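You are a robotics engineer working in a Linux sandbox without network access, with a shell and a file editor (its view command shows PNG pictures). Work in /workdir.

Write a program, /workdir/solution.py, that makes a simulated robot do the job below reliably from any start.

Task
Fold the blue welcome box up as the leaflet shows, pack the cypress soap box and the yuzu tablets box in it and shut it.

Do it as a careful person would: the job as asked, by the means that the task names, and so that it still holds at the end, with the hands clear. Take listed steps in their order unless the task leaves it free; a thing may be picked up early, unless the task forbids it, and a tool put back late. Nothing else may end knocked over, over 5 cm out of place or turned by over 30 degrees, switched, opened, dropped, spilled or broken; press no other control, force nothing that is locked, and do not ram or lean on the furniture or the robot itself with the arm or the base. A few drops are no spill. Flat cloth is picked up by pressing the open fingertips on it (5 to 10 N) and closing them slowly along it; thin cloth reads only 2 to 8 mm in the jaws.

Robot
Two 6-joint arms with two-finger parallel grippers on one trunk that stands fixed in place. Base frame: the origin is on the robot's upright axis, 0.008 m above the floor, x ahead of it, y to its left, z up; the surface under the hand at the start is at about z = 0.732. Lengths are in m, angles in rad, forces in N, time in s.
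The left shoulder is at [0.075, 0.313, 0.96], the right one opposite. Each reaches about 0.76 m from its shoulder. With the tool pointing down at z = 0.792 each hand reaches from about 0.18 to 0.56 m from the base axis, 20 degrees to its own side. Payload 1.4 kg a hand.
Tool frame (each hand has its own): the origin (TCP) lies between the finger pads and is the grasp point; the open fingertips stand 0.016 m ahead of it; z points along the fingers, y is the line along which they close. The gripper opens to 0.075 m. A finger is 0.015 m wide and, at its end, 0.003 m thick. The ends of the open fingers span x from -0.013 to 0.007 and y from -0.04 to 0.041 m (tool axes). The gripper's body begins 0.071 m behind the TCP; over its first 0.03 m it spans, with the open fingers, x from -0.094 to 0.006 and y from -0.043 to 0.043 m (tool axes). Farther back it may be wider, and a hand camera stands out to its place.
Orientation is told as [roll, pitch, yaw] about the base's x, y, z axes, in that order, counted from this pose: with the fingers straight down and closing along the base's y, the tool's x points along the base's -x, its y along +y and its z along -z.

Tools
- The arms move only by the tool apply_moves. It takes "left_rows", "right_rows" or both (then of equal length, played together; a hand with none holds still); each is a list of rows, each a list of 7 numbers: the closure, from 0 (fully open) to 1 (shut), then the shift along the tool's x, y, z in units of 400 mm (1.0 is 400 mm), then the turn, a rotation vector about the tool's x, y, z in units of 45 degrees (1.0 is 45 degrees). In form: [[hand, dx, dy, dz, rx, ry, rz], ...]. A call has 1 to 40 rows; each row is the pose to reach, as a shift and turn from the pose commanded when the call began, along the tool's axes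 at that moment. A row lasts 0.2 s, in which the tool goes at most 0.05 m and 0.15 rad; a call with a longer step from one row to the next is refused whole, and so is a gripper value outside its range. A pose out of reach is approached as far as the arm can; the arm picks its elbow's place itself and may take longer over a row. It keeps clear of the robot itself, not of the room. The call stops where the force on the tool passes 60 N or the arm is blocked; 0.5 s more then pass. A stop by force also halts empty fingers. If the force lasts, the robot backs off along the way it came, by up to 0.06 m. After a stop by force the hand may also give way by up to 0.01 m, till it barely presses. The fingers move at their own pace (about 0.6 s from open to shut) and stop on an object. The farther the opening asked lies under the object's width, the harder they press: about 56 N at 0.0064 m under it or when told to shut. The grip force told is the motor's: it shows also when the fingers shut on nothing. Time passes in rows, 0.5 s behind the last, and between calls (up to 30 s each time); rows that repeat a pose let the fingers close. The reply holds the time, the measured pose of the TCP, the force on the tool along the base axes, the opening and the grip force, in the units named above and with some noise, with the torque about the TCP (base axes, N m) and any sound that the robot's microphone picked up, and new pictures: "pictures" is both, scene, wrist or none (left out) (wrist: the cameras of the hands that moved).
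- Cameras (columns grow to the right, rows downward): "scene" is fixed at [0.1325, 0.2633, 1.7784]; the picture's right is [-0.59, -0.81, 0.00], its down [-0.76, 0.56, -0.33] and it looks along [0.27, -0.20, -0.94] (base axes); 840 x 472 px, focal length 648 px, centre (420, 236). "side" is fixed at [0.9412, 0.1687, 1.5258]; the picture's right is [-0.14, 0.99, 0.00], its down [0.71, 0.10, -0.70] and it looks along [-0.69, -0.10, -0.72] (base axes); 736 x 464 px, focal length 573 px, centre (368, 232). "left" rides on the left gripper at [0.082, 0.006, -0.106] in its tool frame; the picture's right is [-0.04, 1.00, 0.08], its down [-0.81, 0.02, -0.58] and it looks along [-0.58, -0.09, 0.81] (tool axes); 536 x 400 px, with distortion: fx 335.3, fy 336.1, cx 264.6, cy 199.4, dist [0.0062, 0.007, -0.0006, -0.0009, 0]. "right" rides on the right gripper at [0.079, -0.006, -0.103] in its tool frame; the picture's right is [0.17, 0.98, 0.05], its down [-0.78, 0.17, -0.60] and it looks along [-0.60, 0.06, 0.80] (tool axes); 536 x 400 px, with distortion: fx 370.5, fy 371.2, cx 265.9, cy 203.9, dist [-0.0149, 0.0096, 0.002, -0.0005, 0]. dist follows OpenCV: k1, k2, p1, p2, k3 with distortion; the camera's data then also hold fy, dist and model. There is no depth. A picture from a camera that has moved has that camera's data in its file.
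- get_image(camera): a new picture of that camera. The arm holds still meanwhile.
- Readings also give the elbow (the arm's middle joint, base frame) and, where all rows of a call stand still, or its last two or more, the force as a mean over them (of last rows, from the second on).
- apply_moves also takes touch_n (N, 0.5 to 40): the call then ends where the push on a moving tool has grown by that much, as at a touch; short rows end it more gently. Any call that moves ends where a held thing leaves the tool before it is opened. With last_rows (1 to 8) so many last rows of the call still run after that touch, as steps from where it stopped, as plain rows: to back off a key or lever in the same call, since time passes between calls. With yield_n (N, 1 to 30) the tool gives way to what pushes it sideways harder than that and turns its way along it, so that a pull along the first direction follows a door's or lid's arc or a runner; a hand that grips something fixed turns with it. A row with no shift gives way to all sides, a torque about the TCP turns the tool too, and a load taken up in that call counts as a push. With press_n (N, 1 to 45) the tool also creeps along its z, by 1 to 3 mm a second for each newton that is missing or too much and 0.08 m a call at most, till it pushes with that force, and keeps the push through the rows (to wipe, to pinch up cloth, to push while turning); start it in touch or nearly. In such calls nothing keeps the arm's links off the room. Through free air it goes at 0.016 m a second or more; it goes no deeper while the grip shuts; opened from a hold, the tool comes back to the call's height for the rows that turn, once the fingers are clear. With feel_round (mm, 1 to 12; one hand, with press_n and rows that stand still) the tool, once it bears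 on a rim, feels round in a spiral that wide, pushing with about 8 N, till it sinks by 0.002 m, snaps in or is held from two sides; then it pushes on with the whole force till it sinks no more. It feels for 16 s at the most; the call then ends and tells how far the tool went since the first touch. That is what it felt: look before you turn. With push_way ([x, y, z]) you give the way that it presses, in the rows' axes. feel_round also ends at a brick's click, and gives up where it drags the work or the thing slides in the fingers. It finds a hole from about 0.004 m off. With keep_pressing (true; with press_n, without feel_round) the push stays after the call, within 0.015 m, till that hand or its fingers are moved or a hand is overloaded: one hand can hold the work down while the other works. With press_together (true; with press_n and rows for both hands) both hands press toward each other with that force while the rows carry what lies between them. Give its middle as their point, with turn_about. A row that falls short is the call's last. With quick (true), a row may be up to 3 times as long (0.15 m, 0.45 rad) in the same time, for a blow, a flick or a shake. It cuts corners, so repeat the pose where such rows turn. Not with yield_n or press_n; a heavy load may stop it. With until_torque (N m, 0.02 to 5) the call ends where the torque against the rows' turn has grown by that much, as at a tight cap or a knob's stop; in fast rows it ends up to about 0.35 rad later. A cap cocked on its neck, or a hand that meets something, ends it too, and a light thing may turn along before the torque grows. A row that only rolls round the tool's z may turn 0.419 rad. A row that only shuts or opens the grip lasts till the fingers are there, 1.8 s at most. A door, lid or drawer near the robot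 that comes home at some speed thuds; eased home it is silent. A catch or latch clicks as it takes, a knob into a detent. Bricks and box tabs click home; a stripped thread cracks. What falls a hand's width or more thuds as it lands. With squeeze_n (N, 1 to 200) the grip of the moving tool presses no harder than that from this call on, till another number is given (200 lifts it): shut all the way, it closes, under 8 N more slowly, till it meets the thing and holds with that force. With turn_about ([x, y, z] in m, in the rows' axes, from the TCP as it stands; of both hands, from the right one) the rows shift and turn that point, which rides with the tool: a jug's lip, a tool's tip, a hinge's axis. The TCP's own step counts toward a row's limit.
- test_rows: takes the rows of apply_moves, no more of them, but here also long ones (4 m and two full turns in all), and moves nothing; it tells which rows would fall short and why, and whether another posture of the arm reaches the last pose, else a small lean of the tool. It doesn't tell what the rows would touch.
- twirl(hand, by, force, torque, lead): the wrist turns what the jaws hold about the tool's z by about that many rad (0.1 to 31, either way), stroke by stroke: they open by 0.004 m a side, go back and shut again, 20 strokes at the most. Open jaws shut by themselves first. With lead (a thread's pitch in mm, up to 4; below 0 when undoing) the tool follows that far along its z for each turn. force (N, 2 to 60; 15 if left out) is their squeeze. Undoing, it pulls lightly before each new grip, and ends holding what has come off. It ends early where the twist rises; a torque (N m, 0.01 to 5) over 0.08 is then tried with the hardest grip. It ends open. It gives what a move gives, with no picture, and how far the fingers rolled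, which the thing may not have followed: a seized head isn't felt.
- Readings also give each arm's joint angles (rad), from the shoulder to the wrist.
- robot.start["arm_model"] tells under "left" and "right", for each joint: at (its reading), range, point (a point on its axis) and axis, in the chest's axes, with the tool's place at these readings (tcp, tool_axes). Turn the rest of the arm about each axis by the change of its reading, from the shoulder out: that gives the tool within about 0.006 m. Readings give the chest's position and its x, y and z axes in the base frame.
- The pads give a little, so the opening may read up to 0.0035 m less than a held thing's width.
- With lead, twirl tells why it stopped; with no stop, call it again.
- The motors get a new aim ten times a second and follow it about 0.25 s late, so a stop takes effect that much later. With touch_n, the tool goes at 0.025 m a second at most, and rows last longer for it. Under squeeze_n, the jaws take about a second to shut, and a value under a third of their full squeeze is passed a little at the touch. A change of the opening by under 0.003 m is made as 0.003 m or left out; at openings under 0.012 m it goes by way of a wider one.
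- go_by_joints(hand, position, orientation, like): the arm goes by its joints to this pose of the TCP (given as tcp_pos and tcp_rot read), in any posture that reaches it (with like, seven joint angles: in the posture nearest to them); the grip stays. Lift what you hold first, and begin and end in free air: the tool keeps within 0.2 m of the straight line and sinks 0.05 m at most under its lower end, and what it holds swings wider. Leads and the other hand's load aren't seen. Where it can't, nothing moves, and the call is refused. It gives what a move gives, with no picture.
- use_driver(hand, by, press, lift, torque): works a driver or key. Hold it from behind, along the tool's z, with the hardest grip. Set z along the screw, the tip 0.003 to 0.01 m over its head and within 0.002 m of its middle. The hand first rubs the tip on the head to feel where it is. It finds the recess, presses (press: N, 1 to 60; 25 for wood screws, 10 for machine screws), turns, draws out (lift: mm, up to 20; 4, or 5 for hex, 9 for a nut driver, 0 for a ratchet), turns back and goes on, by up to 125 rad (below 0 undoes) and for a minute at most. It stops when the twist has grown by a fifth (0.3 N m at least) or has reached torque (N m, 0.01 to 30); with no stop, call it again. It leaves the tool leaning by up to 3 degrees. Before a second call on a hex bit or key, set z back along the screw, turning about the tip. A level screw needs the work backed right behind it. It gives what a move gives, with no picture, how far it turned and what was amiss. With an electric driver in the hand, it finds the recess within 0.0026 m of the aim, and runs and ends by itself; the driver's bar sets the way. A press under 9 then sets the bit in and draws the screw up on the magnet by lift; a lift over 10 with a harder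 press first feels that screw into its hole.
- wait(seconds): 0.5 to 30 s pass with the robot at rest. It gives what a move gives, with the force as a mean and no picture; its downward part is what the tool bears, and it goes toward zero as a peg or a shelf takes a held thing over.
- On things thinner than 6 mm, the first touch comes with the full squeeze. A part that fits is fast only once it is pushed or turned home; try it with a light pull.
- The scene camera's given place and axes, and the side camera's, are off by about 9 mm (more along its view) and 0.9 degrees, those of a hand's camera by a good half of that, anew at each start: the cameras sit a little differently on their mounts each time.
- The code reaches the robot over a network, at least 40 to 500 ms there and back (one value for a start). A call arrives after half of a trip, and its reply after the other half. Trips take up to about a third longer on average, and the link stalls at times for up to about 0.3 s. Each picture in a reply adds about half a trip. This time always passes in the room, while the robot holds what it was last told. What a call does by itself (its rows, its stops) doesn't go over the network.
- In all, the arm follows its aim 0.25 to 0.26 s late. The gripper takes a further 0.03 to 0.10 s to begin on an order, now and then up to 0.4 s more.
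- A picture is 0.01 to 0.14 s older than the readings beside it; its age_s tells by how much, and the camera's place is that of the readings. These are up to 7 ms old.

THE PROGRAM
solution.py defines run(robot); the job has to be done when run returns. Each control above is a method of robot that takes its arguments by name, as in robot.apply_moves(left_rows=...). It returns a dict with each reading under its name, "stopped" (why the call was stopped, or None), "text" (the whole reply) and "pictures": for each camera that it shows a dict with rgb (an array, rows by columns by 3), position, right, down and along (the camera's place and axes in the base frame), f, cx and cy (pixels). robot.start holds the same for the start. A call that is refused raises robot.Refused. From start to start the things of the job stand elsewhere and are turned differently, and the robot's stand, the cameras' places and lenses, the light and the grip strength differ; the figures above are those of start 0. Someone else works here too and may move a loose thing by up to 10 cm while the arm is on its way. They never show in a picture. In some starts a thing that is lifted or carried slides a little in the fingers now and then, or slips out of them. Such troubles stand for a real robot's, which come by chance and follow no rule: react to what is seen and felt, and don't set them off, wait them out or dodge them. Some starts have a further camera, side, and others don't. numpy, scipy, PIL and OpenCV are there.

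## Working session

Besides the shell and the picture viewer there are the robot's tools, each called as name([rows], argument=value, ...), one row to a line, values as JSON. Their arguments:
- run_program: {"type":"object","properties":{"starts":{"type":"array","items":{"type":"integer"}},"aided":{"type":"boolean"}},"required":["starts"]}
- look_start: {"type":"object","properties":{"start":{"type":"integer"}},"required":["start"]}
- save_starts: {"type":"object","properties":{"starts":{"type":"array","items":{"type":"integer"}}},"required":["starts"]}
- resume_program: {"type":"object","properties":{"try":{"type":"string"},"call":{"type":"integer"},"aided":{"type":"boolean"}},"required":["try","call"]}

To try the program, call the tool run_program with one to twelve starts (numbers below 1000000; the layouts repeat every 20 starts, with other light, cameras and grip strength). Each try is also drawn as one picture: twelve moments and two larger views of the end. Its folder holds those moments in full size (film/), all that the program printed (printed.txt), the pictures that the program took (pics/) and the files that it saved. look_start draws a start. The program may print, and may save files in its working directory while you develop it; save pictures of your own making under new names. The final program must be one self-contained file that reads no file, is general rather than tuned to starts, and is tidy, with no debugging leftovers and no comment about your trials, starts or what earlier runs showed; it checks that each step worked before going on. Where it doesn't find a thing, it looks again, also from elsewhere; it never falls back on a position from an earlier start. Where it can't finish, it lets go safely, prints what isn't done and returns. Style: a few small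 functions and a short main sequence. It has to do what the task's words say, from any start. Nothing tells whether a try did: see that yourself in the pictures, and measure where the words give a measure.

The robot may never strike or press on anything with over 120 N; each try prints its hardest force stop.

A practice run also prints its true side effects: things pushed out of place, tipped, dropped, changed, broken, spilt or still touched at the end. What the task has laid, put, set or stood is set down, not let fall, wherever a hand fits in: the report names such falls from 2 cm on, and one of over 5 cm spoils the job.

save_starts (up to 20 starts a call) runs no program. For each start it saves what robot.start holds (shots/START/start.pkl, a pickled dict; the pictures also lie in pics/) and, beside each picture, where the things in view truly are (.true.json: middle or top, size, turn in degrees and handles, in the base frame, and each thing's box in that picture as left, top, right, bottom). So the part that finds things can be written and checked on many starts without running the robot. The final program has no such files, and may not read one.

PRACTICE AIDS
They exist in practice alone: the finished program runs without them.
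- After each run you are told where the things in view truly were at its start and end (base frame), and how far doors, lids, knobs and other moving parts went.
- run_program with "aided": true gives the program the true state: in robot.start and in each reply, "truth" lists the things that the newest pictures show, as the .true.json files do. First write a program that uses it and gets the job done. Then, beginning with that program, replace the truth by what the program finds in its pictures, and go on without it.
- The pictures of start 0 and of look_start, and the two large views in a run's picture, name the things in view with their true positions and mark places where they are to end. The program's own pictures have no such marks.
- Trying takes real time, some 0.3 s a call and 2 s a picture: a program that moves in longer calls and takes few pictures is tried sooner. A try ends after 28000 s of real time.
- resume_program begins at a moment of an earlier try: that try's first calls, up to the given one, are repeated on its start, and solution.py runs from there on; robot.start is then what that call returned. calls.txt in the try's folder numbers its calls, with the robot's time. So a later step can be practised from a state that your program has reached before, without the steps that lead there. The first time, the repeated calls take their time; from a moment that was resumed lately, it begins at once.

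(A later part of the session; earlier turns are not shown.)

```bash
cd /workdir && wc -l src/*.py && cat src/d_arm.py
```

```text
  116 src/a_geo.py
   84 src/b_box.py
  169 src/c_see.py
  137 src/d_arm.py
  221 src/e_rig.py
   73 src/f_items.py
  364 src/g_fold.py
  166 src/h_pack.py
  141 src/i_shut.py
   20 src/z_main.py
 1491 total


# ---------------------------------------------------------------- the arms

TIP = 16.3
OPEN = 75.
MIRROR = np.diag([1., -1., 1., 1.])
JOINTS = [0, 1, 3, 4, 5, 6]
MASSES = np.array([.1, 1.47, .98, .47, .4, .65])  # kg, of the link behind each joint
SAG = np.array([0, .05, .05, .35, .1, 0])  # degrees per N m that the joints' readings miss
PLAY = np.array([0, 0, 0, .12, .1, 0])
STIFFNESS = np.array([80, 80, 80, 30, 15, 15])  # N m per rad
ERRORS = np.array([2] * 6 + [15] * 3 + [1] * 3 + [3, 3, 6] + [.5] * 3)  # of the joints, the base and the camera's mount
Row = namedtuple('Row', 'q tool tip effort')


class Trouble(Exception):
    """A step has gone wrong."""


class Arm:
    """An arm's kinematics, its calibration and what it was last told."""

    def __init__(self, start, hand):
        model, chest = start['arm_model'][hand], np.array(start['chest position'])
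        self.zero, self.range = (np.degrees(model[k])[JOINTS] for k in ('at', 'range'))
        self.range[2, 0] = 24  # the elbow is kept short of its dead point
        self.points = 1000 * (np.array(model['point'])[JOINTS] + chest)
        self.axes = np.array([a / norm(a) for a in np.array(model['axis'])[JOINTS]])
        self.tool = pose(Rotation.from_matrix(np.array(model['tool_axes']).T).as_matrix(), 1000 * (model['tcp'] + chest))
        self.hand, self.offsets, self.base, self.mount = hand, np.zeros(6), np.eye(4), np.eye(4)
        self.read(start)
        self.settle(self.width)

    def read(self, reply):
        rounded = np.degrees(reply[self.hand + '_joint angles'])[JOINTS]
        self.q = self.inverse(read_pose(reply, self.hand), rounded)[0]
        self.width, self.grip = 1000 * reply[self.hand + '_gripper_width'], reply[self.hand + '_grasp_force']

    def holds_item(self):
        return 36 < self.width < 62 and self.grip > 1

    def settle(self, width):
        """Takes the measured pose as the commanded one, as the robot does after a stop."""
        self.told = Row(self.q, self.forward(self.q)[0], self.tip(), np.r_[width, 0, 0, 0])

    def fall_short(self, before, miss):
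        """Takes the last row back toward the one before, by the distance and the angle that the robot has refused."""
        s = min(1, np.dot(miss, (1, 2)) / (np.dot(gap(before.tool, self.told.tool), (1, 2)) + 1e-6))
        q = self.told.q * (1 - s) + before.q * s
        self.told = self.told._replace(q=q, tool=self.forward(q)[0], tip=between(self.told.tip, before.tip, s))

    def forward(self, q):
        """The tool's pose, and a point and the axis of each joint."""
        m, points, axes = np.eye(4), [], []
        for point, axis, deg in zip(self.points, self.axes, q - self.zero):
            m = m @ about(point, axis, deg)
            points.append(carry(m, point))
            axes.append(m[:3, :3] @ axis)
        return m @ self.tool, np.array(points), np.array(axes)

    def inverse(self, goal, q):
        """The joint angles near q for a pose of the tool, and by how much they miss it."""
        for _ in range(30):
            m, points, axes = self.forward(q)
            miss = np.r_[goal[:3, 3] - m[:3, 3], 3 * to_vec(goal[:3, :3] @ m[:3, :3].T)]
            if norm(miss) < .02:
                break
            j = np.vstack([np.radians(np.cross(axes, m[:3, 3] - points)).T, 3 * axes.T])
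            for _ in range(2):  # once more without the joints that are at their limits
                step = np.linalg.solve(j.T @ j + 1e-3 * np.eye(6), j.T @ miss)
                j = j * (np.clip(q + step, *self.range.T) != q)
            q = np.clip(q + step * min(1, 25 / np.abs(step).max()), *self.range.T)
        return q, norm(miss)

    def bend(self, q):
        """How far the joints give under the arm's own weight, beyond their readings."""
        tool, p, axes = self.forward(q)
        middles = np.array([p[1], *(p[1:4] + p[2:5]) / 2, p[5], carry(tool, (-44, 0, -85))])
        load = np.array([np.cross(MASSES[j:] @ (middles[j:] - p[j]), (0, 0, -.00981)) @ axes[j] for j in range(6)])
        return SAG * load + PLAY * np.tanh(load / .03)

    def tip(self):
        """The true pose of the point between the fingertips."""
        return self.base @ self.forward(self.q + self.offsets + self.bend(self.q))[0] @ pose(p=(0, 0, TIP))

    def bracket(self, pic):
        """The camera's pose on the tool, as its data give it."""
        return inv(self.forward(self.q)[0]) @ camera_pose(pic)

    def camera(self, pic):
        return self.tip() @ pose(p=(0, 0, -TIP)) @ self.bracket(pic) @ self.mount

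    def command(self, tip, push, q):
        """The joint angles to ask for so that the tip is at that pose and pushes with that force, and the miss."""
        tip = inv(self.base) @ tip
        true, miss = self.inverse(tip @ pose(p=(0, 0, -TIP)), q + self.offsets)
        _, points, axes = self.forward(true)
        torques = np.cross(axes, tip[:3, 3] - points) @ (push @ self.base[:3, :3]) / 1000
        return true - self.offsets - self.bend(true - self.offsets) + torques * (np.degrees(1 / STIFFNESS) + SAG), miss

    def row(self, tip, effort, q):
        q, miss = self.command(tip, effort[1:], q)
        if miss > 60:
            raise Trouble(f'a pose is out of the {self.hand} hand\'s reach')
        return Row(q, self.forward(q)[0], tip, effort)

    def encode(self, row):
        m = inv(self.told.tool) @ row.tool
        return np.r_[np.clip(1 - row.effort[0] / OPEN, 0, 1), m[:3, 3] / 400, to_vec(m[:3, :3]) / 45].tolist()

    def room(self, tip):
        """The margin that a pose of the tip leaves to the joints' limits and to the stand's beam."""
        q, miss = self.command(tip, np.zeros(3), np.array([0., 40, 80, 50, 90, 0]))
        parts = carry(self.forward(q)[0], [(-44, 0, -78), (90, 0, -118)])
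        beam = np.hypot(parts[:, 0] - 145, np.maximum(parts[:, 2] - 880, 0)) - (79, 55)
        return min(*(q - self.range[:, 0]), *(self.range[:, 1] - q), *beam) - miss

    def calibrate(self, sightings, place):
        """Fits the joints' offsets, the base and the camera's mount to pictures of the flat blank."""
        def camera(x, q, bracket):
            return nudge(x[6:12]) @ inv(place) @ self.forward(q + x[:6])[0] @ bracket @ nudge(x[12:])

        def misses(x):
            slips = [(weight, inv(seen) @ camera(x, q, bracket)) for q, bracket, seen, weight in fits]
            return np.concatenate([weight @ np.r_[m[:3, 3], to_vec(m[:3, :3])] for weight, m in slips])

        x, fits = np.zeros(18), []
        for q, bracket, pic in sightings:
            fit = fit_camera(View(pic, place @ camera(x, q, bracket)), place, (1, 4) if len(fits) > 3 else (1, 4, 12))
            if fit:
                spread = .64 * inv(fit[1]) + np.diag([.3] * 3 + [.08] * 3) ** 2
                fits.append((q, bracket, fit[0], np.linalg.cholesky(inv(spread)).T))
                x, _ = solve(misses, ERRORS, 3 if len(fits) > 4 else 100, x)
        if len(fits) < 6 or np.median(np.abs(misses(x))) > 2:
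            return None
        return x[:6], place @ nudge(x[6:12]) @ inv(place), nudge(x[12:])
```

```bash
cd /workdir && cat src/e_rig.py src/g_fold.py
```

```text
# ---------------------------------------------------------------- moving and looking

def at(x, y, z, yaw=-90., out=0., back=0., lean=0., swing=0., width=0., spot=(0, 0, 0), push=(0, 0, 0)):
    """A waypoint: the pose that puts a spot near the tip (tool axes) at x, y, z, and the effort (opening and push).

    The hand leans toward its own side by out, toward the robot by back and toward its camera by lean; swing turns the
    leaning hand about the upright."""
    tip = pose(rz(swing) @ ry(-back) @ rx(-out) @ rz(yaw) @ ry(-lean) @ DOWN, (x, y, z)) @ pose(p=np.negative(spot))
    return tip, np.r_[width, push].astype(float)


def shifted(way, *shift):
    return pose(p=shift) @ way[0], way[1]


def pushing(way, *push):
    return way[0], np.r_[way[1][0], push]


def opened(way, width):
    return way[0], np.r_[width, way[1][1:]]


def mirrored(hand, m):
    return m if hand == 'left' else MIRROR @ m @ MIRROR


TABLE = 740.
SHOULDER = np.array([75., 313.])
HOME = pose(p=(380, 0, TABLE))  # where the box is folded
PARK = at(-105, 225, 175, yaw=-60, out=20, width=OPEN)
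ABREAST = at(10, 215, 175, yaw=-105, out=20, width=OPEN)
AWAY = at(-180, 530, 210, yaw=-30, width=OPEN)


class Rig:
    """The robot with its arms and cameras, and the box as it was last seen."""

    def __init__(self, robot):
        self.robot, self.arms = robot, {hand: Arm(robot.start, hand) for hand in HANDS}
        self.scene = camera_pose(robot.start['pictures']['scene'])
        self.frame, self.place, self.folds, self.heard = HOME, HOME, dict.fromkeys(PANELS, 0.), ''
        self.goal = HOME[0, 3]

    def in_place(self, slack=1):
        """Whether the box lies straight ahead, at the distance that is its goal for now."""
        off = self.place[0, 3] - self.goal, self.place[1, 3], gap(self.place, HOME)[1]
        return np.all(np.abs(off) < np.multiply(slack, (12, 20, 4)))

    def own(self, hand, m):
        """A pose as it is written in that hand's waypoints."""
        return mirrored(hand, inv(self.frame) @ m)

    def here(self, hand):
        """The hand's last waypoint, without its push."""
        told = self.arms[hand].told
        return pushing((self.own(hand, told.tip), told.effort), 0, 0, 0)

    def trail(self, hand):
        """How far the hand has stayed short of its last waypoint."""
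        return (self.here(hand)[0] - self.own(hand, self.arms[hand].tip()))[:3, 3]

    def room(self, hand, way):
        return self.arms[hand].room(self.frame @ mirrored(hand, way[0]))

    def plan(self, ways, step):
        """Rows, each for all hands that move, on straight lines through the waypoints."""
        rows = [{hand: self.arms[hand].told for hand in ways}]
        for i in range(max(map(len, ways.values()))):
            was, goals = rows[-1], {}
            for hand, way in ways.items():
                tip, (width, x, y, z) = way[min(i, len(way) - 1)]
                goals[hand] = self.frame @ mirrored(hand, tip), np.r_[width, self.frame[:3, :3] @ (x, SIDE[hand] * y, z)]
            count = 1 + int(max(max(*np.divide(gap(was[hand].tip, tip), (step, 7)), norm((effort - was[hand].effort)[1:]) / 6)
                                for hand, (tip, effort) in goals.items()))
            for s in np.arange(1, count + 1) / count:
                rows.append({hand: self.arms[hand].row(between(was[hand].tip, tip, s),
                                                       was[hand].effort * (1 - s) + effort * s, rows[-1][hand].q)
                             for hand, (tip, effort) in goals.items()})
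        return rows[1:]

    def bridge(self, rows):
        """The rows with more of them between those that lie too far apart for the robot."""
        out = [{hand: self.arms[hand].told for hand in rows[0]}]
        for row in rows:
            was = out[-1]
            count = 1 + int(max(max(np.divide(gap(was[hand].tool, r.tool), (45, 7.8))) for hand, r in row.items()))
            for s in np.arange(1, count + 1) / count:
                angles = {hand: was[hand].q * (1 - s) + r.q * s for hand, r in row.items()}
                out.append({hand: row[hand]._replace(q=q, tool=self.arms[hand].forward(q)[0]) for hand, q in angles.items()})
        return out[1:]

    def go(self, hand, way, other=None, step=35., hold=0, **options):
        """Moves a hand, and with it the other one, through waypoints and holds the last for so many rows."""
        rows = self.plan({h: w if isinstance(w, list) else [w] for h, w in ((hand, way), (OTHER[hand], other)) if w}, step)
        rows += rows[-1:] * hold
        while rows:
            rows, options = self.play(self.bridge(rows), options), {}

    def play(self, rows, options):
        """Sends one call's worth of rows and gives those that remain."""
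        told = {hand: arm.told for hand, arm in self.arms.items()}
        reply = self.robot.apply_moves(**{hand + '_rows': [self.arms[hand].encode(row[hand]) for row in rows[:40]]
                                          for hand in rows[0]}, **options)
        text, steps = reply['text'], [{**told, **row} for row in [told, *rows]]
        ended = re.search(r'(?:in |\()row (\d+)', text)
        done = int(ended.group(1)) if ended else min(40, len(rows))
        self.heard += ' '.join(re.findall(r'heard.*', text))
        for hand, arm in self.arms.items():
            arm.read(reply)
            arm.told = steps[done][hand]
            short = re.search(hand + r' hand out of reach.*?short by ([\d.]+) m and ([\d.]+) rad', text)
            if reply['stopped']:
                arm.settle(arm.told.effort[0])
            elif short:
                arm.fall_short(steps[done - 1][hand], np.array(short.groups(), float) * (1000, 57.3))
        if reply['stopped'] and 'left the tool' in text:
            return steps[done + 1:] or steps[-1:]
        if reply['stopped'] or ended and any(gap(self.arms[h].told.tip, row.tip)[0] > 15 for h, row in rows[-1].items()):
            raise Trouble(f"a move has ended early ({reply['stopped'] or 'out of reach'})")
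        return [] if ended else rows[40:]

    def park(self, way=PARK):
        self.frame = HOME
        self.go('left', way, way, hold=1, squeeze_n=200)
        for hand, arm in self.arms.items():
            if np.greater(gap(arm.told.tip, arm.tip()), (9, 4)).any():
                arm.settle(OPEN)
                self.go(hand, way, hold=1)

    def retreat(self):
        """Lowers a small box that is still held, lets go and lifts both hands off the work."""
        self.frame, ways = HOME, []
        for hand, arm in self.arms.items():
            if arm.holds_item():
                self.go(hand, shifted(self.here(hand), 0, 0, 5 - self.here(hand)[0][2, 3]), step=10)
            slack = self.own(hand, arm.tip()), np.r_[min(OPEN, arm.width + 10), 0, 0, 0]
            ways.append([slack] * 4 + [shifted(slack, 0, 0, max(0, 130 - slack[0][2, 3]))])
        self.go('left', *ways, squeeze_n=200)
        self.park()

    def view(self, camera):
        pic = self.robot.get_image(camera=camera)['pictures'][camera]
        return View(pic, self.scene if camera == 'scene' else self.arms[camera].camera(pic))

    def look(self, *choices, hands=HANDS):
        """Sees where the box is and how it is folded, and makes its frame that of the next moves."""
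        views = [self.view(camera) for camera in ('scene', *hands)]
        if self.folds['front'] > 45 and any('front' in choice[0] for choice in choices):
            self.park(ABREAST)  # only from here does the rim of an upright front wall stand out against the table
            views += [self.view(hand) for hand in HANDS]
            self.park()
        self.place, self.folds, count = track_box(views, self.place, self.folds, choices)
        self.frame = self.place
        if count < 80:
            raise Trouble('the box is not to be seen')


def angles(name, low, high, step=3):
    return [{name: deg} for deg in range(low, high + 1, step)]


def find_blank(rig):
    """Finds the flat blank in the scene camera, and that camera's true pose over it."""
    for way in (AWAY, shifted(AWAY, 150, -100, 50), PARK):
        rig.park(way)
        view = rig.view('scene')
        place, score = search_box(view, pose(p=(340, 0, TABLE)), {}, 280, range(-70, 71, 2))
        fit = score > .55 and fit_camera(view, place, [1])
        if fit:
            rig.place, rig.scene = place, place @ fit[0]
            return
    raise Trouble('the flat box is not to be seen')


SURVEY = [(-90, 10, 0, 150), (-90, -20, 20, 90), (-60, 0, -15, 150), (-30, 25, 0, 90), (0, 0, 10, 150), (0, 45, -15, 150),
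          (0, -20, -15, 90), (40, 25, 20, 90), (45, 55, -10, 150), (80, 55, 20, 100), (80, 20, 0, 150), (80, 25, 30, 150)]


def survey(rig, hand):
    """Pictures of the blank from a hand's camera at each of SURVEY's yaws, leans and heights."""
    arm, pic, sightings = rig.arms[hand], rig.view(hand).pic, []
    eye = pose(p=(0, 0, -TIP)) @ arm.bracket(pic)

    def in_view(way):
        uv = project(pic, inv(rig.place) @ HOME @ mirrored(hand, way[0]) @ eye, RIM) / pic['rgb'].shape[1::-1]
        return np.all((uv > .04) & (uv < (.96, .75)), 1).sum()

    for yaw, out, back, z in SURVEY:
        ways = [at(x - HOME[0, 3], y, z, yaw, out, back, width=OPEN)
                for x in range(240, 450, 40) for y in range(-120, 330, 40) if np.hypot(x, y) < 450]
        way = next((w for w in sorted(ways, key=in_view, reverse=True) if rig.room(hand, w) > 8), None)
        if way:
            rig.go(hand, way, hold=2)
            pic = rig.view(hand).pic
            sightings.append((arm.q + arm.bend(arm.q), arm.bracket(pic), pic))
    rig.go(hand, [at(-60, 250, 190, yaw=20, width=OPEN), AWAY])
    return sightings


def calibrate(rig):
    """Finds the blank and measures both arms' errors against it."""
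    for _ in range(3):
        find_blank(rig)
        fits = {hand: arm.calibrate(survey(rig, hand), rig.place) for hand, arm in rig.arms.items()}
        now = track_box([rig.view('scene')], rig.place, {}, [])[0]
        if all(fits.values()) and gap(now, rig.place)[0] < 2:
            break
    else:
        raise Trouble('the arms could not be measured against the box')
    for hand, arm in rig.arms.items():
        arm.offsets, arm.base, arm.mount = fits[hand]
    tip = HOME @ at(-60, 0, 50)[0]
    read = [arm.row(mirrored(hand, tip), np.zeros(4), arm.q).tool[:2, 3] for hand, arm in rig.arms.items()]
    centred = pose(p=(*np.mean(read, 0) - tip[:2, 3], 0))
    rig.place, rig.scene = centred @ rig.place, centred @ rig.scene
    for arm in rig.arms.values():
        arm.base = centred @ arm.base
        arm.told = arm.told._replace(tip=arm.tip())


# ---------------------------------------------------------------- folding the tray

TRAY = {name: 0. if name.endswith(('floor', 'lid', 'tuck', 'wing')) else 89.5 for name in PANELS}
CORNER = (6.5, 0, 0)  # the fingertip's edge on the camera's side
SLANT = dict(out=25, spot=CORNER)
NOTCH = np.array([[(111, 108, 0), (.35, 1, 0)]])  # where a fingertip can push the blank, and the way out from there
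WALL_FOOT = np.array([[(52, 75, CARD), (-1, 0, 0)]])
FLAP_EDGES = np.array([[(-49, 200, 0), (-1, 0, 0)], [(49, 200, 0), (1, 0, 0)], [(15, 221, 0), (0, 1, 0)]])


def cos(deg):
    return np.cos(np.radians(deg))


def sin(deg):
    return np.sin(np.radians(deg))


def on(panel, folds, *point):
    """Where a point of a panel lies at these folds, and the panel's normal."""
    m = panel_poses(folds)[panel]
    return carry(m, point), m[:3, 2]


def attempt(rig, action, *args):
    """Carries an action out and leaves both hands parked; tells whether it ran to its end."""
    try:
        action(rig, *args)
        rig.park()
        return True
    except Trouble:
        rig.retreat()
        return False


def loose_parts(rig):
    """How the walls and the ears may stand now; while the lid is low, the box may as well rest on that."""
    folds = rig.folds
    if folds['back'] < 45:
        return [[{'back': deg, 'floor': tipped * deg} for deg in range(0, 46, 3) for tipped in (0, 1)]]
    walls = [angles(name, int(folds[name]) - 18, 102, 2) for name in ('back', 'front') if folds[name] > 45]
    ears = [angles(name, -48, 0, 6) if folds[name] < 45 else angles(name, 60, 99) for name in folds if 'ear' in name]
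    return walls + ears if folds['right outer'] < 20 else []


def crease(rig, name, good, least, action, *args):
    """Repeats an action till the fold stays at a good angle; it has to keep the least one."""
    for _ in range(4):
        if rig.folds[name] >= good:
            return
        if rig.folds['right outer'] < 20:
            square(rig)
        choices = *loose_parts(rig), angles(name, int(rig.folds[name]) - 9, 108, 2)
        if attempt(rig, action, *args):
            rig.folds[name] = good + 5
        rig.look(*choices)
    if rig.folds[name] < least:
        raise Trouble(f'the {name} flap stays at only {rig.folds[name]:.0f} degrees')


def slide(rig, choice):
    """Pushes the box by its edges, with fingertips that are kept a hair above the table, on which they would jam."""
    def edge_point(hand, edge, s, away=0.):
        return carry(rig.own(hand, between(rig.place, goal, s)), edge[0] + away * edge[1])

    def pulled(hand, edge):
        start, outside, end = (edge_point(hand, edge, *step) for step in ((0, 0), (0, 1), (1, 0)))
        return (end - start) @ (outside - start)

    def touch(hand, s, away=0.):
        x, y, z = edge_point(hand, edges[hand], s, away)
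        back = np.interp(norm(HOME[:2, 3] + (x, y) - SHOULDER), (349, 650), (-15, 52))
        if choice is NOTCH:
            return at(x, y, z, yaw=0, back=max(3, back), spot=CORNER)
        return at(x, y, z, out=38, back=max(3, back), spot=CORNER) if choice is WALL_FOOT else at(x, y, z, back=back, **SLANT)

    def trails():
        return np.array([rig.trail(hand) for hand in HANDS])

    rig.frame, goal = HOME, pose(p=(rig.goal, 0 if choice is NOTCH else np.clip(rig.place[1, 3], -30, 30), TABLE))
    edges = {hand: min(choice, key=lambda edge: pulled(hand, edge)) for hand in HANDS}
    length = max(norm(edge_point(hand, edge, 1) - edge_point(hand, edge, 0)) for hand, edge in edges.items())
    rig.go('left', *([shifted(touch(hand, 0, 12), 0, z / 3, z) for z in (80, 12, 0)] for hand in HANDS))
    rig.go('left', *(pushing(touch(hand, 0, 12), 0, 0, -6) for hand in HANDS))
    levels, lifts, end = 1 - trails()[:, 2], -1 - trails()[:, 2], 1 + 6 / length
    for step in [(0, 6)] + [(s, 0) for s in np.linspace(0, end, 2 + int(length / 8))]:
        rig.go('left', *(shifted(touch(hand, *step), 0, 0, lift) for hand, lift in zip(HANDS, lifts)))
        lifts += .8 * (levels - lifts + trails()[:, 2]) + np.maximum(norm(trails()[:, :2], axis=1) - 9, 0) / 4
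    rig.go('left', *([shifted(touch(hand, end, 6), 0, z / 3, z) for z in (15, 80)] for hand in HANDS))


def square(rig):
    """Brings the box to where it is to be worked on."""
    flat = rig.folds['back'] < 8
    for _ in range(5):
        if rig.in_place(1 if flat else (1, 2, 1)):
            return
        near = rig.place[0, 3] < 270  # no hand fits between such a box and the robot
        attempt(rig, slide, FLAP_EDGES if not (flat or near) else NOTCH if rig.folds['back'] < 25 else WALL_FOOT)
        rig.look(*loose_parts(rig))
    if not rig.in_place(3):
        raise Trouble('the box does not slide into place')


def hold(rig, hand, way):
    """Presses the box on the table."""
    touch = pushing(way, 0, 0, 0)
    rig.go(hand, [shifted(touch, 0, 50, 110), shifted(touch, 0, 0, 11)])
    rig.go(hand, [touch, way], step=6)


def let_go(rig, hand):
    rig.go(hand, [shifted(rig.here(hand), *shift) for shift in ((0, 0, 0), (0, 0, 15), (0, 50, 110))], step=25)


def flap_hold(drag=0.):
    return at(0, 170, CARD, out=40, width=OPEN, spot=CORNER, push=(drag, 0, -30))


def pry(rig, hand, x, y):
    """Starts a crease: one finger pins the floor at x, y while the other grips the flap's cut edge and levers it up."""
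    def way(tilt, z, span=OPEN, force=0.):
        way = at(x, y, z, back=np.sign(x) * tilt, spot=(0, -np.sign(x) * span / 2, 0), push=(0, 0, -force))
        return opened(way, OPEN if span == OPEN else 20)

    level = -np.degrees(CARD / OPEN)
    rig.go(hand, [way(level, 110), way(level, 12)])
    rig.go(hand, [way(level, CARD), way(level, CARD, OPEN, 36)], step=4)
    rig.go(hand, way(level, CARD, 71, 36), hold=4, squeeze_n=22)
    rig.go(hand, [way(tilt, CARD, 71 - tilt ** 2 / 450, 36) for tilt in range(5, 36, 5)], hold=10)
    rig.go(hand, [way(20, CARD, 69, 30), way(20, CARD, OPEN, 30)], hold=2)
    rig.go(hand, [way(15, CARD), way(15, 40), way(0, 110)], step=15, squeeze_n=200)


def fold_back(rig, hand, end):
    """Swings the back wall to that angle, with a finger under the lid's wing; the hand is turned away from the leaflet."""
    def way(deg, force=0.):
        reach, drop = np.interp(deg, (40, 70, 90, 130, 170), (148, 145, 145, 132, 130)), np.interp(deg, (90, 130), (15, 0))
        swing = np.interp(deg, (40, 70), (20, 0))
        return at(51.5 + reach * cos(deg), 98, reach * sin(deg) - drop, out=50 - swing / 5, swing=swing,
                  push=(-force * sin(deg), 0, force * cos(deg)))

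    if rig.folds['back'] < 32:
        start, under = 22, [(160, 175, 110), (184, 160, 20), (206, 98, 18), (189, 98, 18)]
    else:
        start, under = 30, [(120, 210, 110), (160, 180, 40), (186, 98, 40)]
    hold(rig, OTHER[hand], flap_hold())
    rig.go(hand, [at(*p, out=46, swing=20) for p in ((30, 210, 140), *under)])
    rig.go(hand, [way(deg, 1.5) for deg in range(start, end + 1, 8)], hold=25)
    rig.go(hand, [way(deg) for deg in np.linspace(end, .8 * end - 42, 8)])
    rig.go(hand, [at(120, 210, rig.here(hand)[0][2, 3] + 17, out=50), at(80, 215, 150, out=45), PARK])
    let_go(rig, OTHER[hand])


def fold_front(rig, hand):
    """Swings the front wall over, with a finger under its edge."""
    def way(deg, force=0.):
        return at(-54 - 58 * cos(deg), -50, 58 * sin(deg) - np.interp(deg, (15, 45), (12, 9)), **SLANT,
                  back=np.interp(deg, (30, 90), (18, 0)), push=(force, 0, force * cos(deg) / 2))

    hold(rig, OTHER[hand], flap_hold())
    rig.go(hand, [shifted(way(15), *shift) for shift in ((0, 120, 120), (-6, 0, 50), (-6, 0, 0))])
    rig.go(hand, [way(deg, 3) for deg in range(15, 96, 8)], flap_hold(-3), step=5)
    rig.go(hand, [at(-32, -50, 48, **SLANT, push=(4, 0, 0)), wall_way(-1, 135, 3)], step=5)
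    press_home(rig, hand, -1, 149)


def wall_way(s, deg, force=0.):
    """A fingertip on the outside of the back wall (s = 1) or of the front wall."""
    return at(s * (51.5 + 46 * cos(deg) + 3 * sin(deg)), 25 if s > 0 else -50, 1.5 + 46 * sin(deg) - 1.5 * cos(deg), **SLANT,
              push=(-s * force * sin(deg), 0, force * cos(deg)))


def to_wall(s, y=25):
    behind, before = ((20, 215, 150), (150, 200, 120), (150, 130, 45), (150, y, 45)), ((-95, 0, 110), (-95, -50, 45))
    return [at(*p, **SLANT) for p in (behind if s > 0 else before)]


def press_home(rig, hand, s, deg):
    """Presses a wall that leans inward down to that angle till its crease has set, and takes both hands away."""
    force = 4.
    for _ in range(6):
        rig.go(hand, wall_way(s, deg, force), flap_hold(4 * s), step=5, hold=3)
        force = np.clip(force + np.clip(rig.trail(hand) @ wall_way(s, deg, 1)[1][1:], -7, 7), 0, 34)
    back = [wall_way(s, deg) for deg in range(135, 110 if s > 0 else 70, -10)]
    rig.go(hand, [wall_way(s, 135, 3), *back, *to_wall(s)[::-1], PARK], flap_hold())
    let_go(rig, OTHER[hand])


def press_wall(rig, hand, s):
    hold(rig, OTHER[hand], flap_hold())
    rig.go(hand, to_wall(s))
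    rig.go(hand, [wall_way(s, deg, 3) for deg in range(115 if s > 0 else 75, 136, 10)], flap_hold(3 * s))
    press_home(rig, hand, s, 154)


def raise_walls(rig):
    crease(rig, 'back', 13, 9, pry, 'left', 36, 104)
    crease(rig, 'back', 32, 25, fold_back, 'left', 94)  # high enough to clear the leaflet, low enough for the next pry
    rig.goal = HOME[0, 3]
    crease(rig, 'front', 13, 9, pry, 'right', -38, 45)
    crease(rig, 'back', 60, 50, fold_back, 'left', 142)
    crease(rig, 'front', 55, 55, fold_front, 'left')
    crease(rig, 'front', 81, 72, press_wall, 'left', -1)
    crease(rig, 'back', 79, 72, press_wall, 'left', 1)


def fold_ear(rig, hand, wall):
    """Swings an ear in from below, while the other hand's open jaws hold the floor and keep the walls upright."""
    def way(deg, force=0., reach=36.):
        point, normal = on(f'left {wall} ear', {wall: rig.folds[wall], f'left {wall} ear': deg}, s * 68, 90 + reach, -3)
        return at(*point, yaw=80, out=22, back=np.interp(deg, (0, 150), (25, 30 if s > 0 else -15)),
                  push=force * normal if deg < 90 else (0, -force, 0))

    s, start = 1 if wall == 'back' else -1, min(-35, rig.folds[f'{hand} {wall} ear'] - 28)
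    hold(rig, OTHER[hand], at(4, 37, 9, out=35, back=13, width=54, spot=CORNER, push=(0, 0, -34)))
    rig.go(hand, [shifted(way(start), 0, 80, 100), shifted(way(start + 10, 0, 70), 0, 0, 20), way(start)])
    rig.go(hand, [way(deg, 2) for deg in (*range(-15, 136, 15), 152)], hold=20)
    rig.go(hand, [way(deg) for deg in (130, 110, 90, 70)] + [shifted(way(70), 0, 70, 60), PARK])
    let_go(rig, OTHER[hand])


def fold_ears(rig):
    for hand, wall in 2 * list(product(HANDS, ('back', 'front'))):  # the second round is for ears that were knocked back
        crease(rig, f'{hand} {wall} ear', 78, 70, fold_ear, hand, wall)


def grip_front(rig, hand, grip=at(-53, 45, 25, out=30, back=2)):
    """Takes the front wall between the jaws, sets it upright and, if need be, the box straight."""
    wide = opened(shifted(grip, 1.5 - 45 * cos(rig.folds['front']), 0, 0), 30)
    rig.go(hand, [shifted(wide, 0, 50, 90), wide])
    rig.go(hand, opened(wide, 0), hold=3, squeeze_n=30)
    rig.go(hand, grip)
    if not rig.in_place():
        rig.frame = rig.place = HOME
        rig.go(hand, grip, step=10)
    rig.go(hand, pushing(grip, 0, 0, -10))
    rig.folds['front'] = 90.
    rig.look(hands=[OTHER[hand]])


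def free_front(rig, hand):
    wide = opened(shifted(rig.here(hand), -5, 0, 0), 20)
    rig.go(hand, rig.here(hand), hold=2)
    rig.go(hand, [wide] * 3 + [shifted(wide, 0, 20, 70 - wide[0][2, 3]), shifted(wide, -30, 140, 70), PARK], squeeze_n=200)


def lift_way(deg, force=0.):
    """A finger's flank under the edge of the side flap."""
    point, normal = on('left outer', {'left outer': deg}, -30, 214.6, -1.5)
    width = np.interp(deg, (35, 85), (0, 68))
    return at(*point, yaw=0, lean=18, out=min(45, 100 - deg), width=width, spot=(6.5, -5.5 - width / 2, -22),
              push=force * (normal + (deg < 55) * rx(90) @ normal))


def roll_way(deg, width=68.):
    """One fingertip on the inner wall as it turns over the upright outer wall, which stands between the jaws."""
    top = min(88, .85 * deg)
    point, normal = on('left inner', {'left outer': 90, 'left top': top, 'left inner': deg - top}, -30, 196, -2)
    return at(*point, yaw=0, lean=18, out=np.interp(deg, (0, 60), (10, 0)), width=width, spot=(6.5, -width / 2, 0),
              push=2.5 * normal)


def astride(y, z, width, force=0., out=0.):
    """The jaws astride a side wall, with the outer fingertip at y and z."""
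    return at(-28, y, z, yaw=0, lean=18, out=out, width=width, spot=(6.5, width / 2, 0), push=(0, 0, -force))


TO_SIDE = [at(-40, 200, 130, yaw=0), astride(105, 90, 30), astride(105, 12, 30)]


def lift_side(rig, hand):
    """Gets a finger under a side flap, while the other hand lifts the box, and creases the flap."""
    grip = rig.here(OTHER[hand])
    rig.go(hand, [shifted(lift_way(11), 0, 40, z) for z in (80, 0)], shifted(grip, 0, 0, 30))
    rig.go(hand, lift_way(11))
    rig.go(hand, [lift_way(15, 1), lift_way(25, 1)], [grip, pushing(grip, 0, 0, -14)])
    rig.go(hand, [lift_way(deg, 1) for deg in (35, 45, 55, 65, 75)], hold=5)
    rig.go(hand, [lift_way(55), shifted(lift_way(35), 0, 30, 0), shifted(lift_way(35), 0, 30, 70)])


def turn_side_over(rig, hand):
    """Turns a creased side flap up and over, whether it is still straight or has been rolled before."""
    outer = rig.folds[hand + ' outer']
    if rig.folds[hand + ' top'] + rig.folds[hand + ' inner'] < 55:
        rig.go(hand, [shifted(lift_way(15), 0, y, z) for y, z in ((40, 90), (40, 0), (0, 0))])
        rig.go(hand, [lift_way(deg, 1) for deg in (25, 35, 45, 55, 65, 75, 85, 90)])
        rig.go(hand, [roll_way(deg) for deg in range(15, 91, 15)])
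        rig.go(hand, [roll_way(105), roll_way(120)])
        rig.go(hand, [roll_way(deg, width) for deg, width in np.linspace((120, 62), (135, 37), 5)])
    else:
        rig.go(hand, [astride(180, z, OPEN, out=45) for z in (110, 46 * sin(outer))])
        rig.go(hand, [astride(95 + 48 * cos(deg), 47 * sin(deg), OPEN, out=45) for deg in np.linspace(outer, 92, 4)], step=10)
        rig.go(hand, [*[astride(93, 47, 50, out=45)] * 3, astride(93, 47, 50, out=20),
                      roll_way(108, 47), roll_way(122, 43), roll_way(135, 37)], step=6)
    rig.go(hand, [astride(96, 30, 24, 2)] * 3 + [astride(96, 14, 27, 4)], step=6, hold=3)
    if rig.trail(hand)[2] < -10:
        raise Trouble('the inner wall does not go down')


def side_states(hand):
    """How a side flap may stand: rolled, straight or sprung back."""
    sprung = [(outer, *rest) for outer in range(0, 71, 5) for rest in ((0, 0), (35, 5), (55, 18), (55, 60), (30, 62))]
    return [dict(zip((hand + ' outer', hand + ' top', hand + ' inner'), state)) for state in [(90, 90, 90)] + sprung]


def draw_down(rig, hand):
    """Pinches a rolled side and slides down it, which draws its tab into the slot."""
    rig.go(hand, astride(97, 15, 14), hold=2)
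    for squeeze in (9, 13, 18):  # the lightest grip that closes the wall slides best
        if rig.arms[hand].width > 10.5:
            rig.go(hand, opened(astride(96, 15, 12), 0), hold=4, squeeze_n=squeeze)
    for force in (28, 37, 46):
        if 'click' not in rig.heard:
            rig.go(hand, opened(astride(96, 8, 12, force), 0), step=2, hold=8)
    rig.go(hand, opened(astride(96, 10, 12), 0))
    rig.go(hand, [TO_SIDE[-1]] * 2 + TO_SIDE[::-1] + [PARK], squeeze_n=200)


def roll_side(rig, hand):
    """Rolls a side flap over the ears and pinches it."""
    rig.heard = ''
    grip_front(rig, OTHER[hand])
    if rig.folds[hand + ' outer'] < 22:
        lift_side(rig, hand)
    if rig.folds[OTHER[hand] + ' outer'] < 82:  # the ear of a leaning wall stands too high for the roll
        rig.go(hand, to_wall(1, 50) + [at(74, 50, 45, **SLANT)], hold=3)
        rig.go(hand, to_wall(1, 50)[::-1])
    rig.go(hand, PARK)
    rig.look(angles('back', 72, 96), side_states(hand), hands=[hand])
    turn_side_over(rig, hand)
    rig.go(hand, opened(astride(96, 15, 12), 0), hold=8, squeeze_n=50)
    if not 6 < rig.arms[hand].width < 13:
        raise Trouble('the side wall does not close up')
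    draw_down(rig, hand)
    free_front(rig, OTHER[hand])


def seat(rig, hand):
    """Presses a rolled side down, so that its tab clicks home."""
    if 'click' not in rig.heard:
        rig.go(hand, TO_SIDE)
        draw_down(rig, hand)
    top = at(-10, 87, 61, back=15)
    above = [shifted(top, -20, 60, 50), shifted(top, 0, 0, 35), shifted(top, 0, 0, 9)]
    rig.go(hand, above)
    rig.go(hand, pushing(top, 0, 0, -28), step=6, hold=3)
    rig.go(hand, [top, *above[::-1]])


def roll_sides(rig):
    for hand in ('right', 'left'):
        rig.heard, seated = '', rig.folds[hand + ' outer'] > 82
        for _ in range(6):
            if not seated:
                action = seat if rig.folds[hand + ' outer'] > 82 else roll_side
                attempt(rig, action, hand)
                rig.look(side_states(hand))
                seated = action == seat and rig.folds[hand + ' outer'] > 82 and 'click' in rig.heard
        if not seated:
            raise Trouble(f'the tab of the {hand} side has not clicked home')
    rig.folds = dict(TRAY)
```

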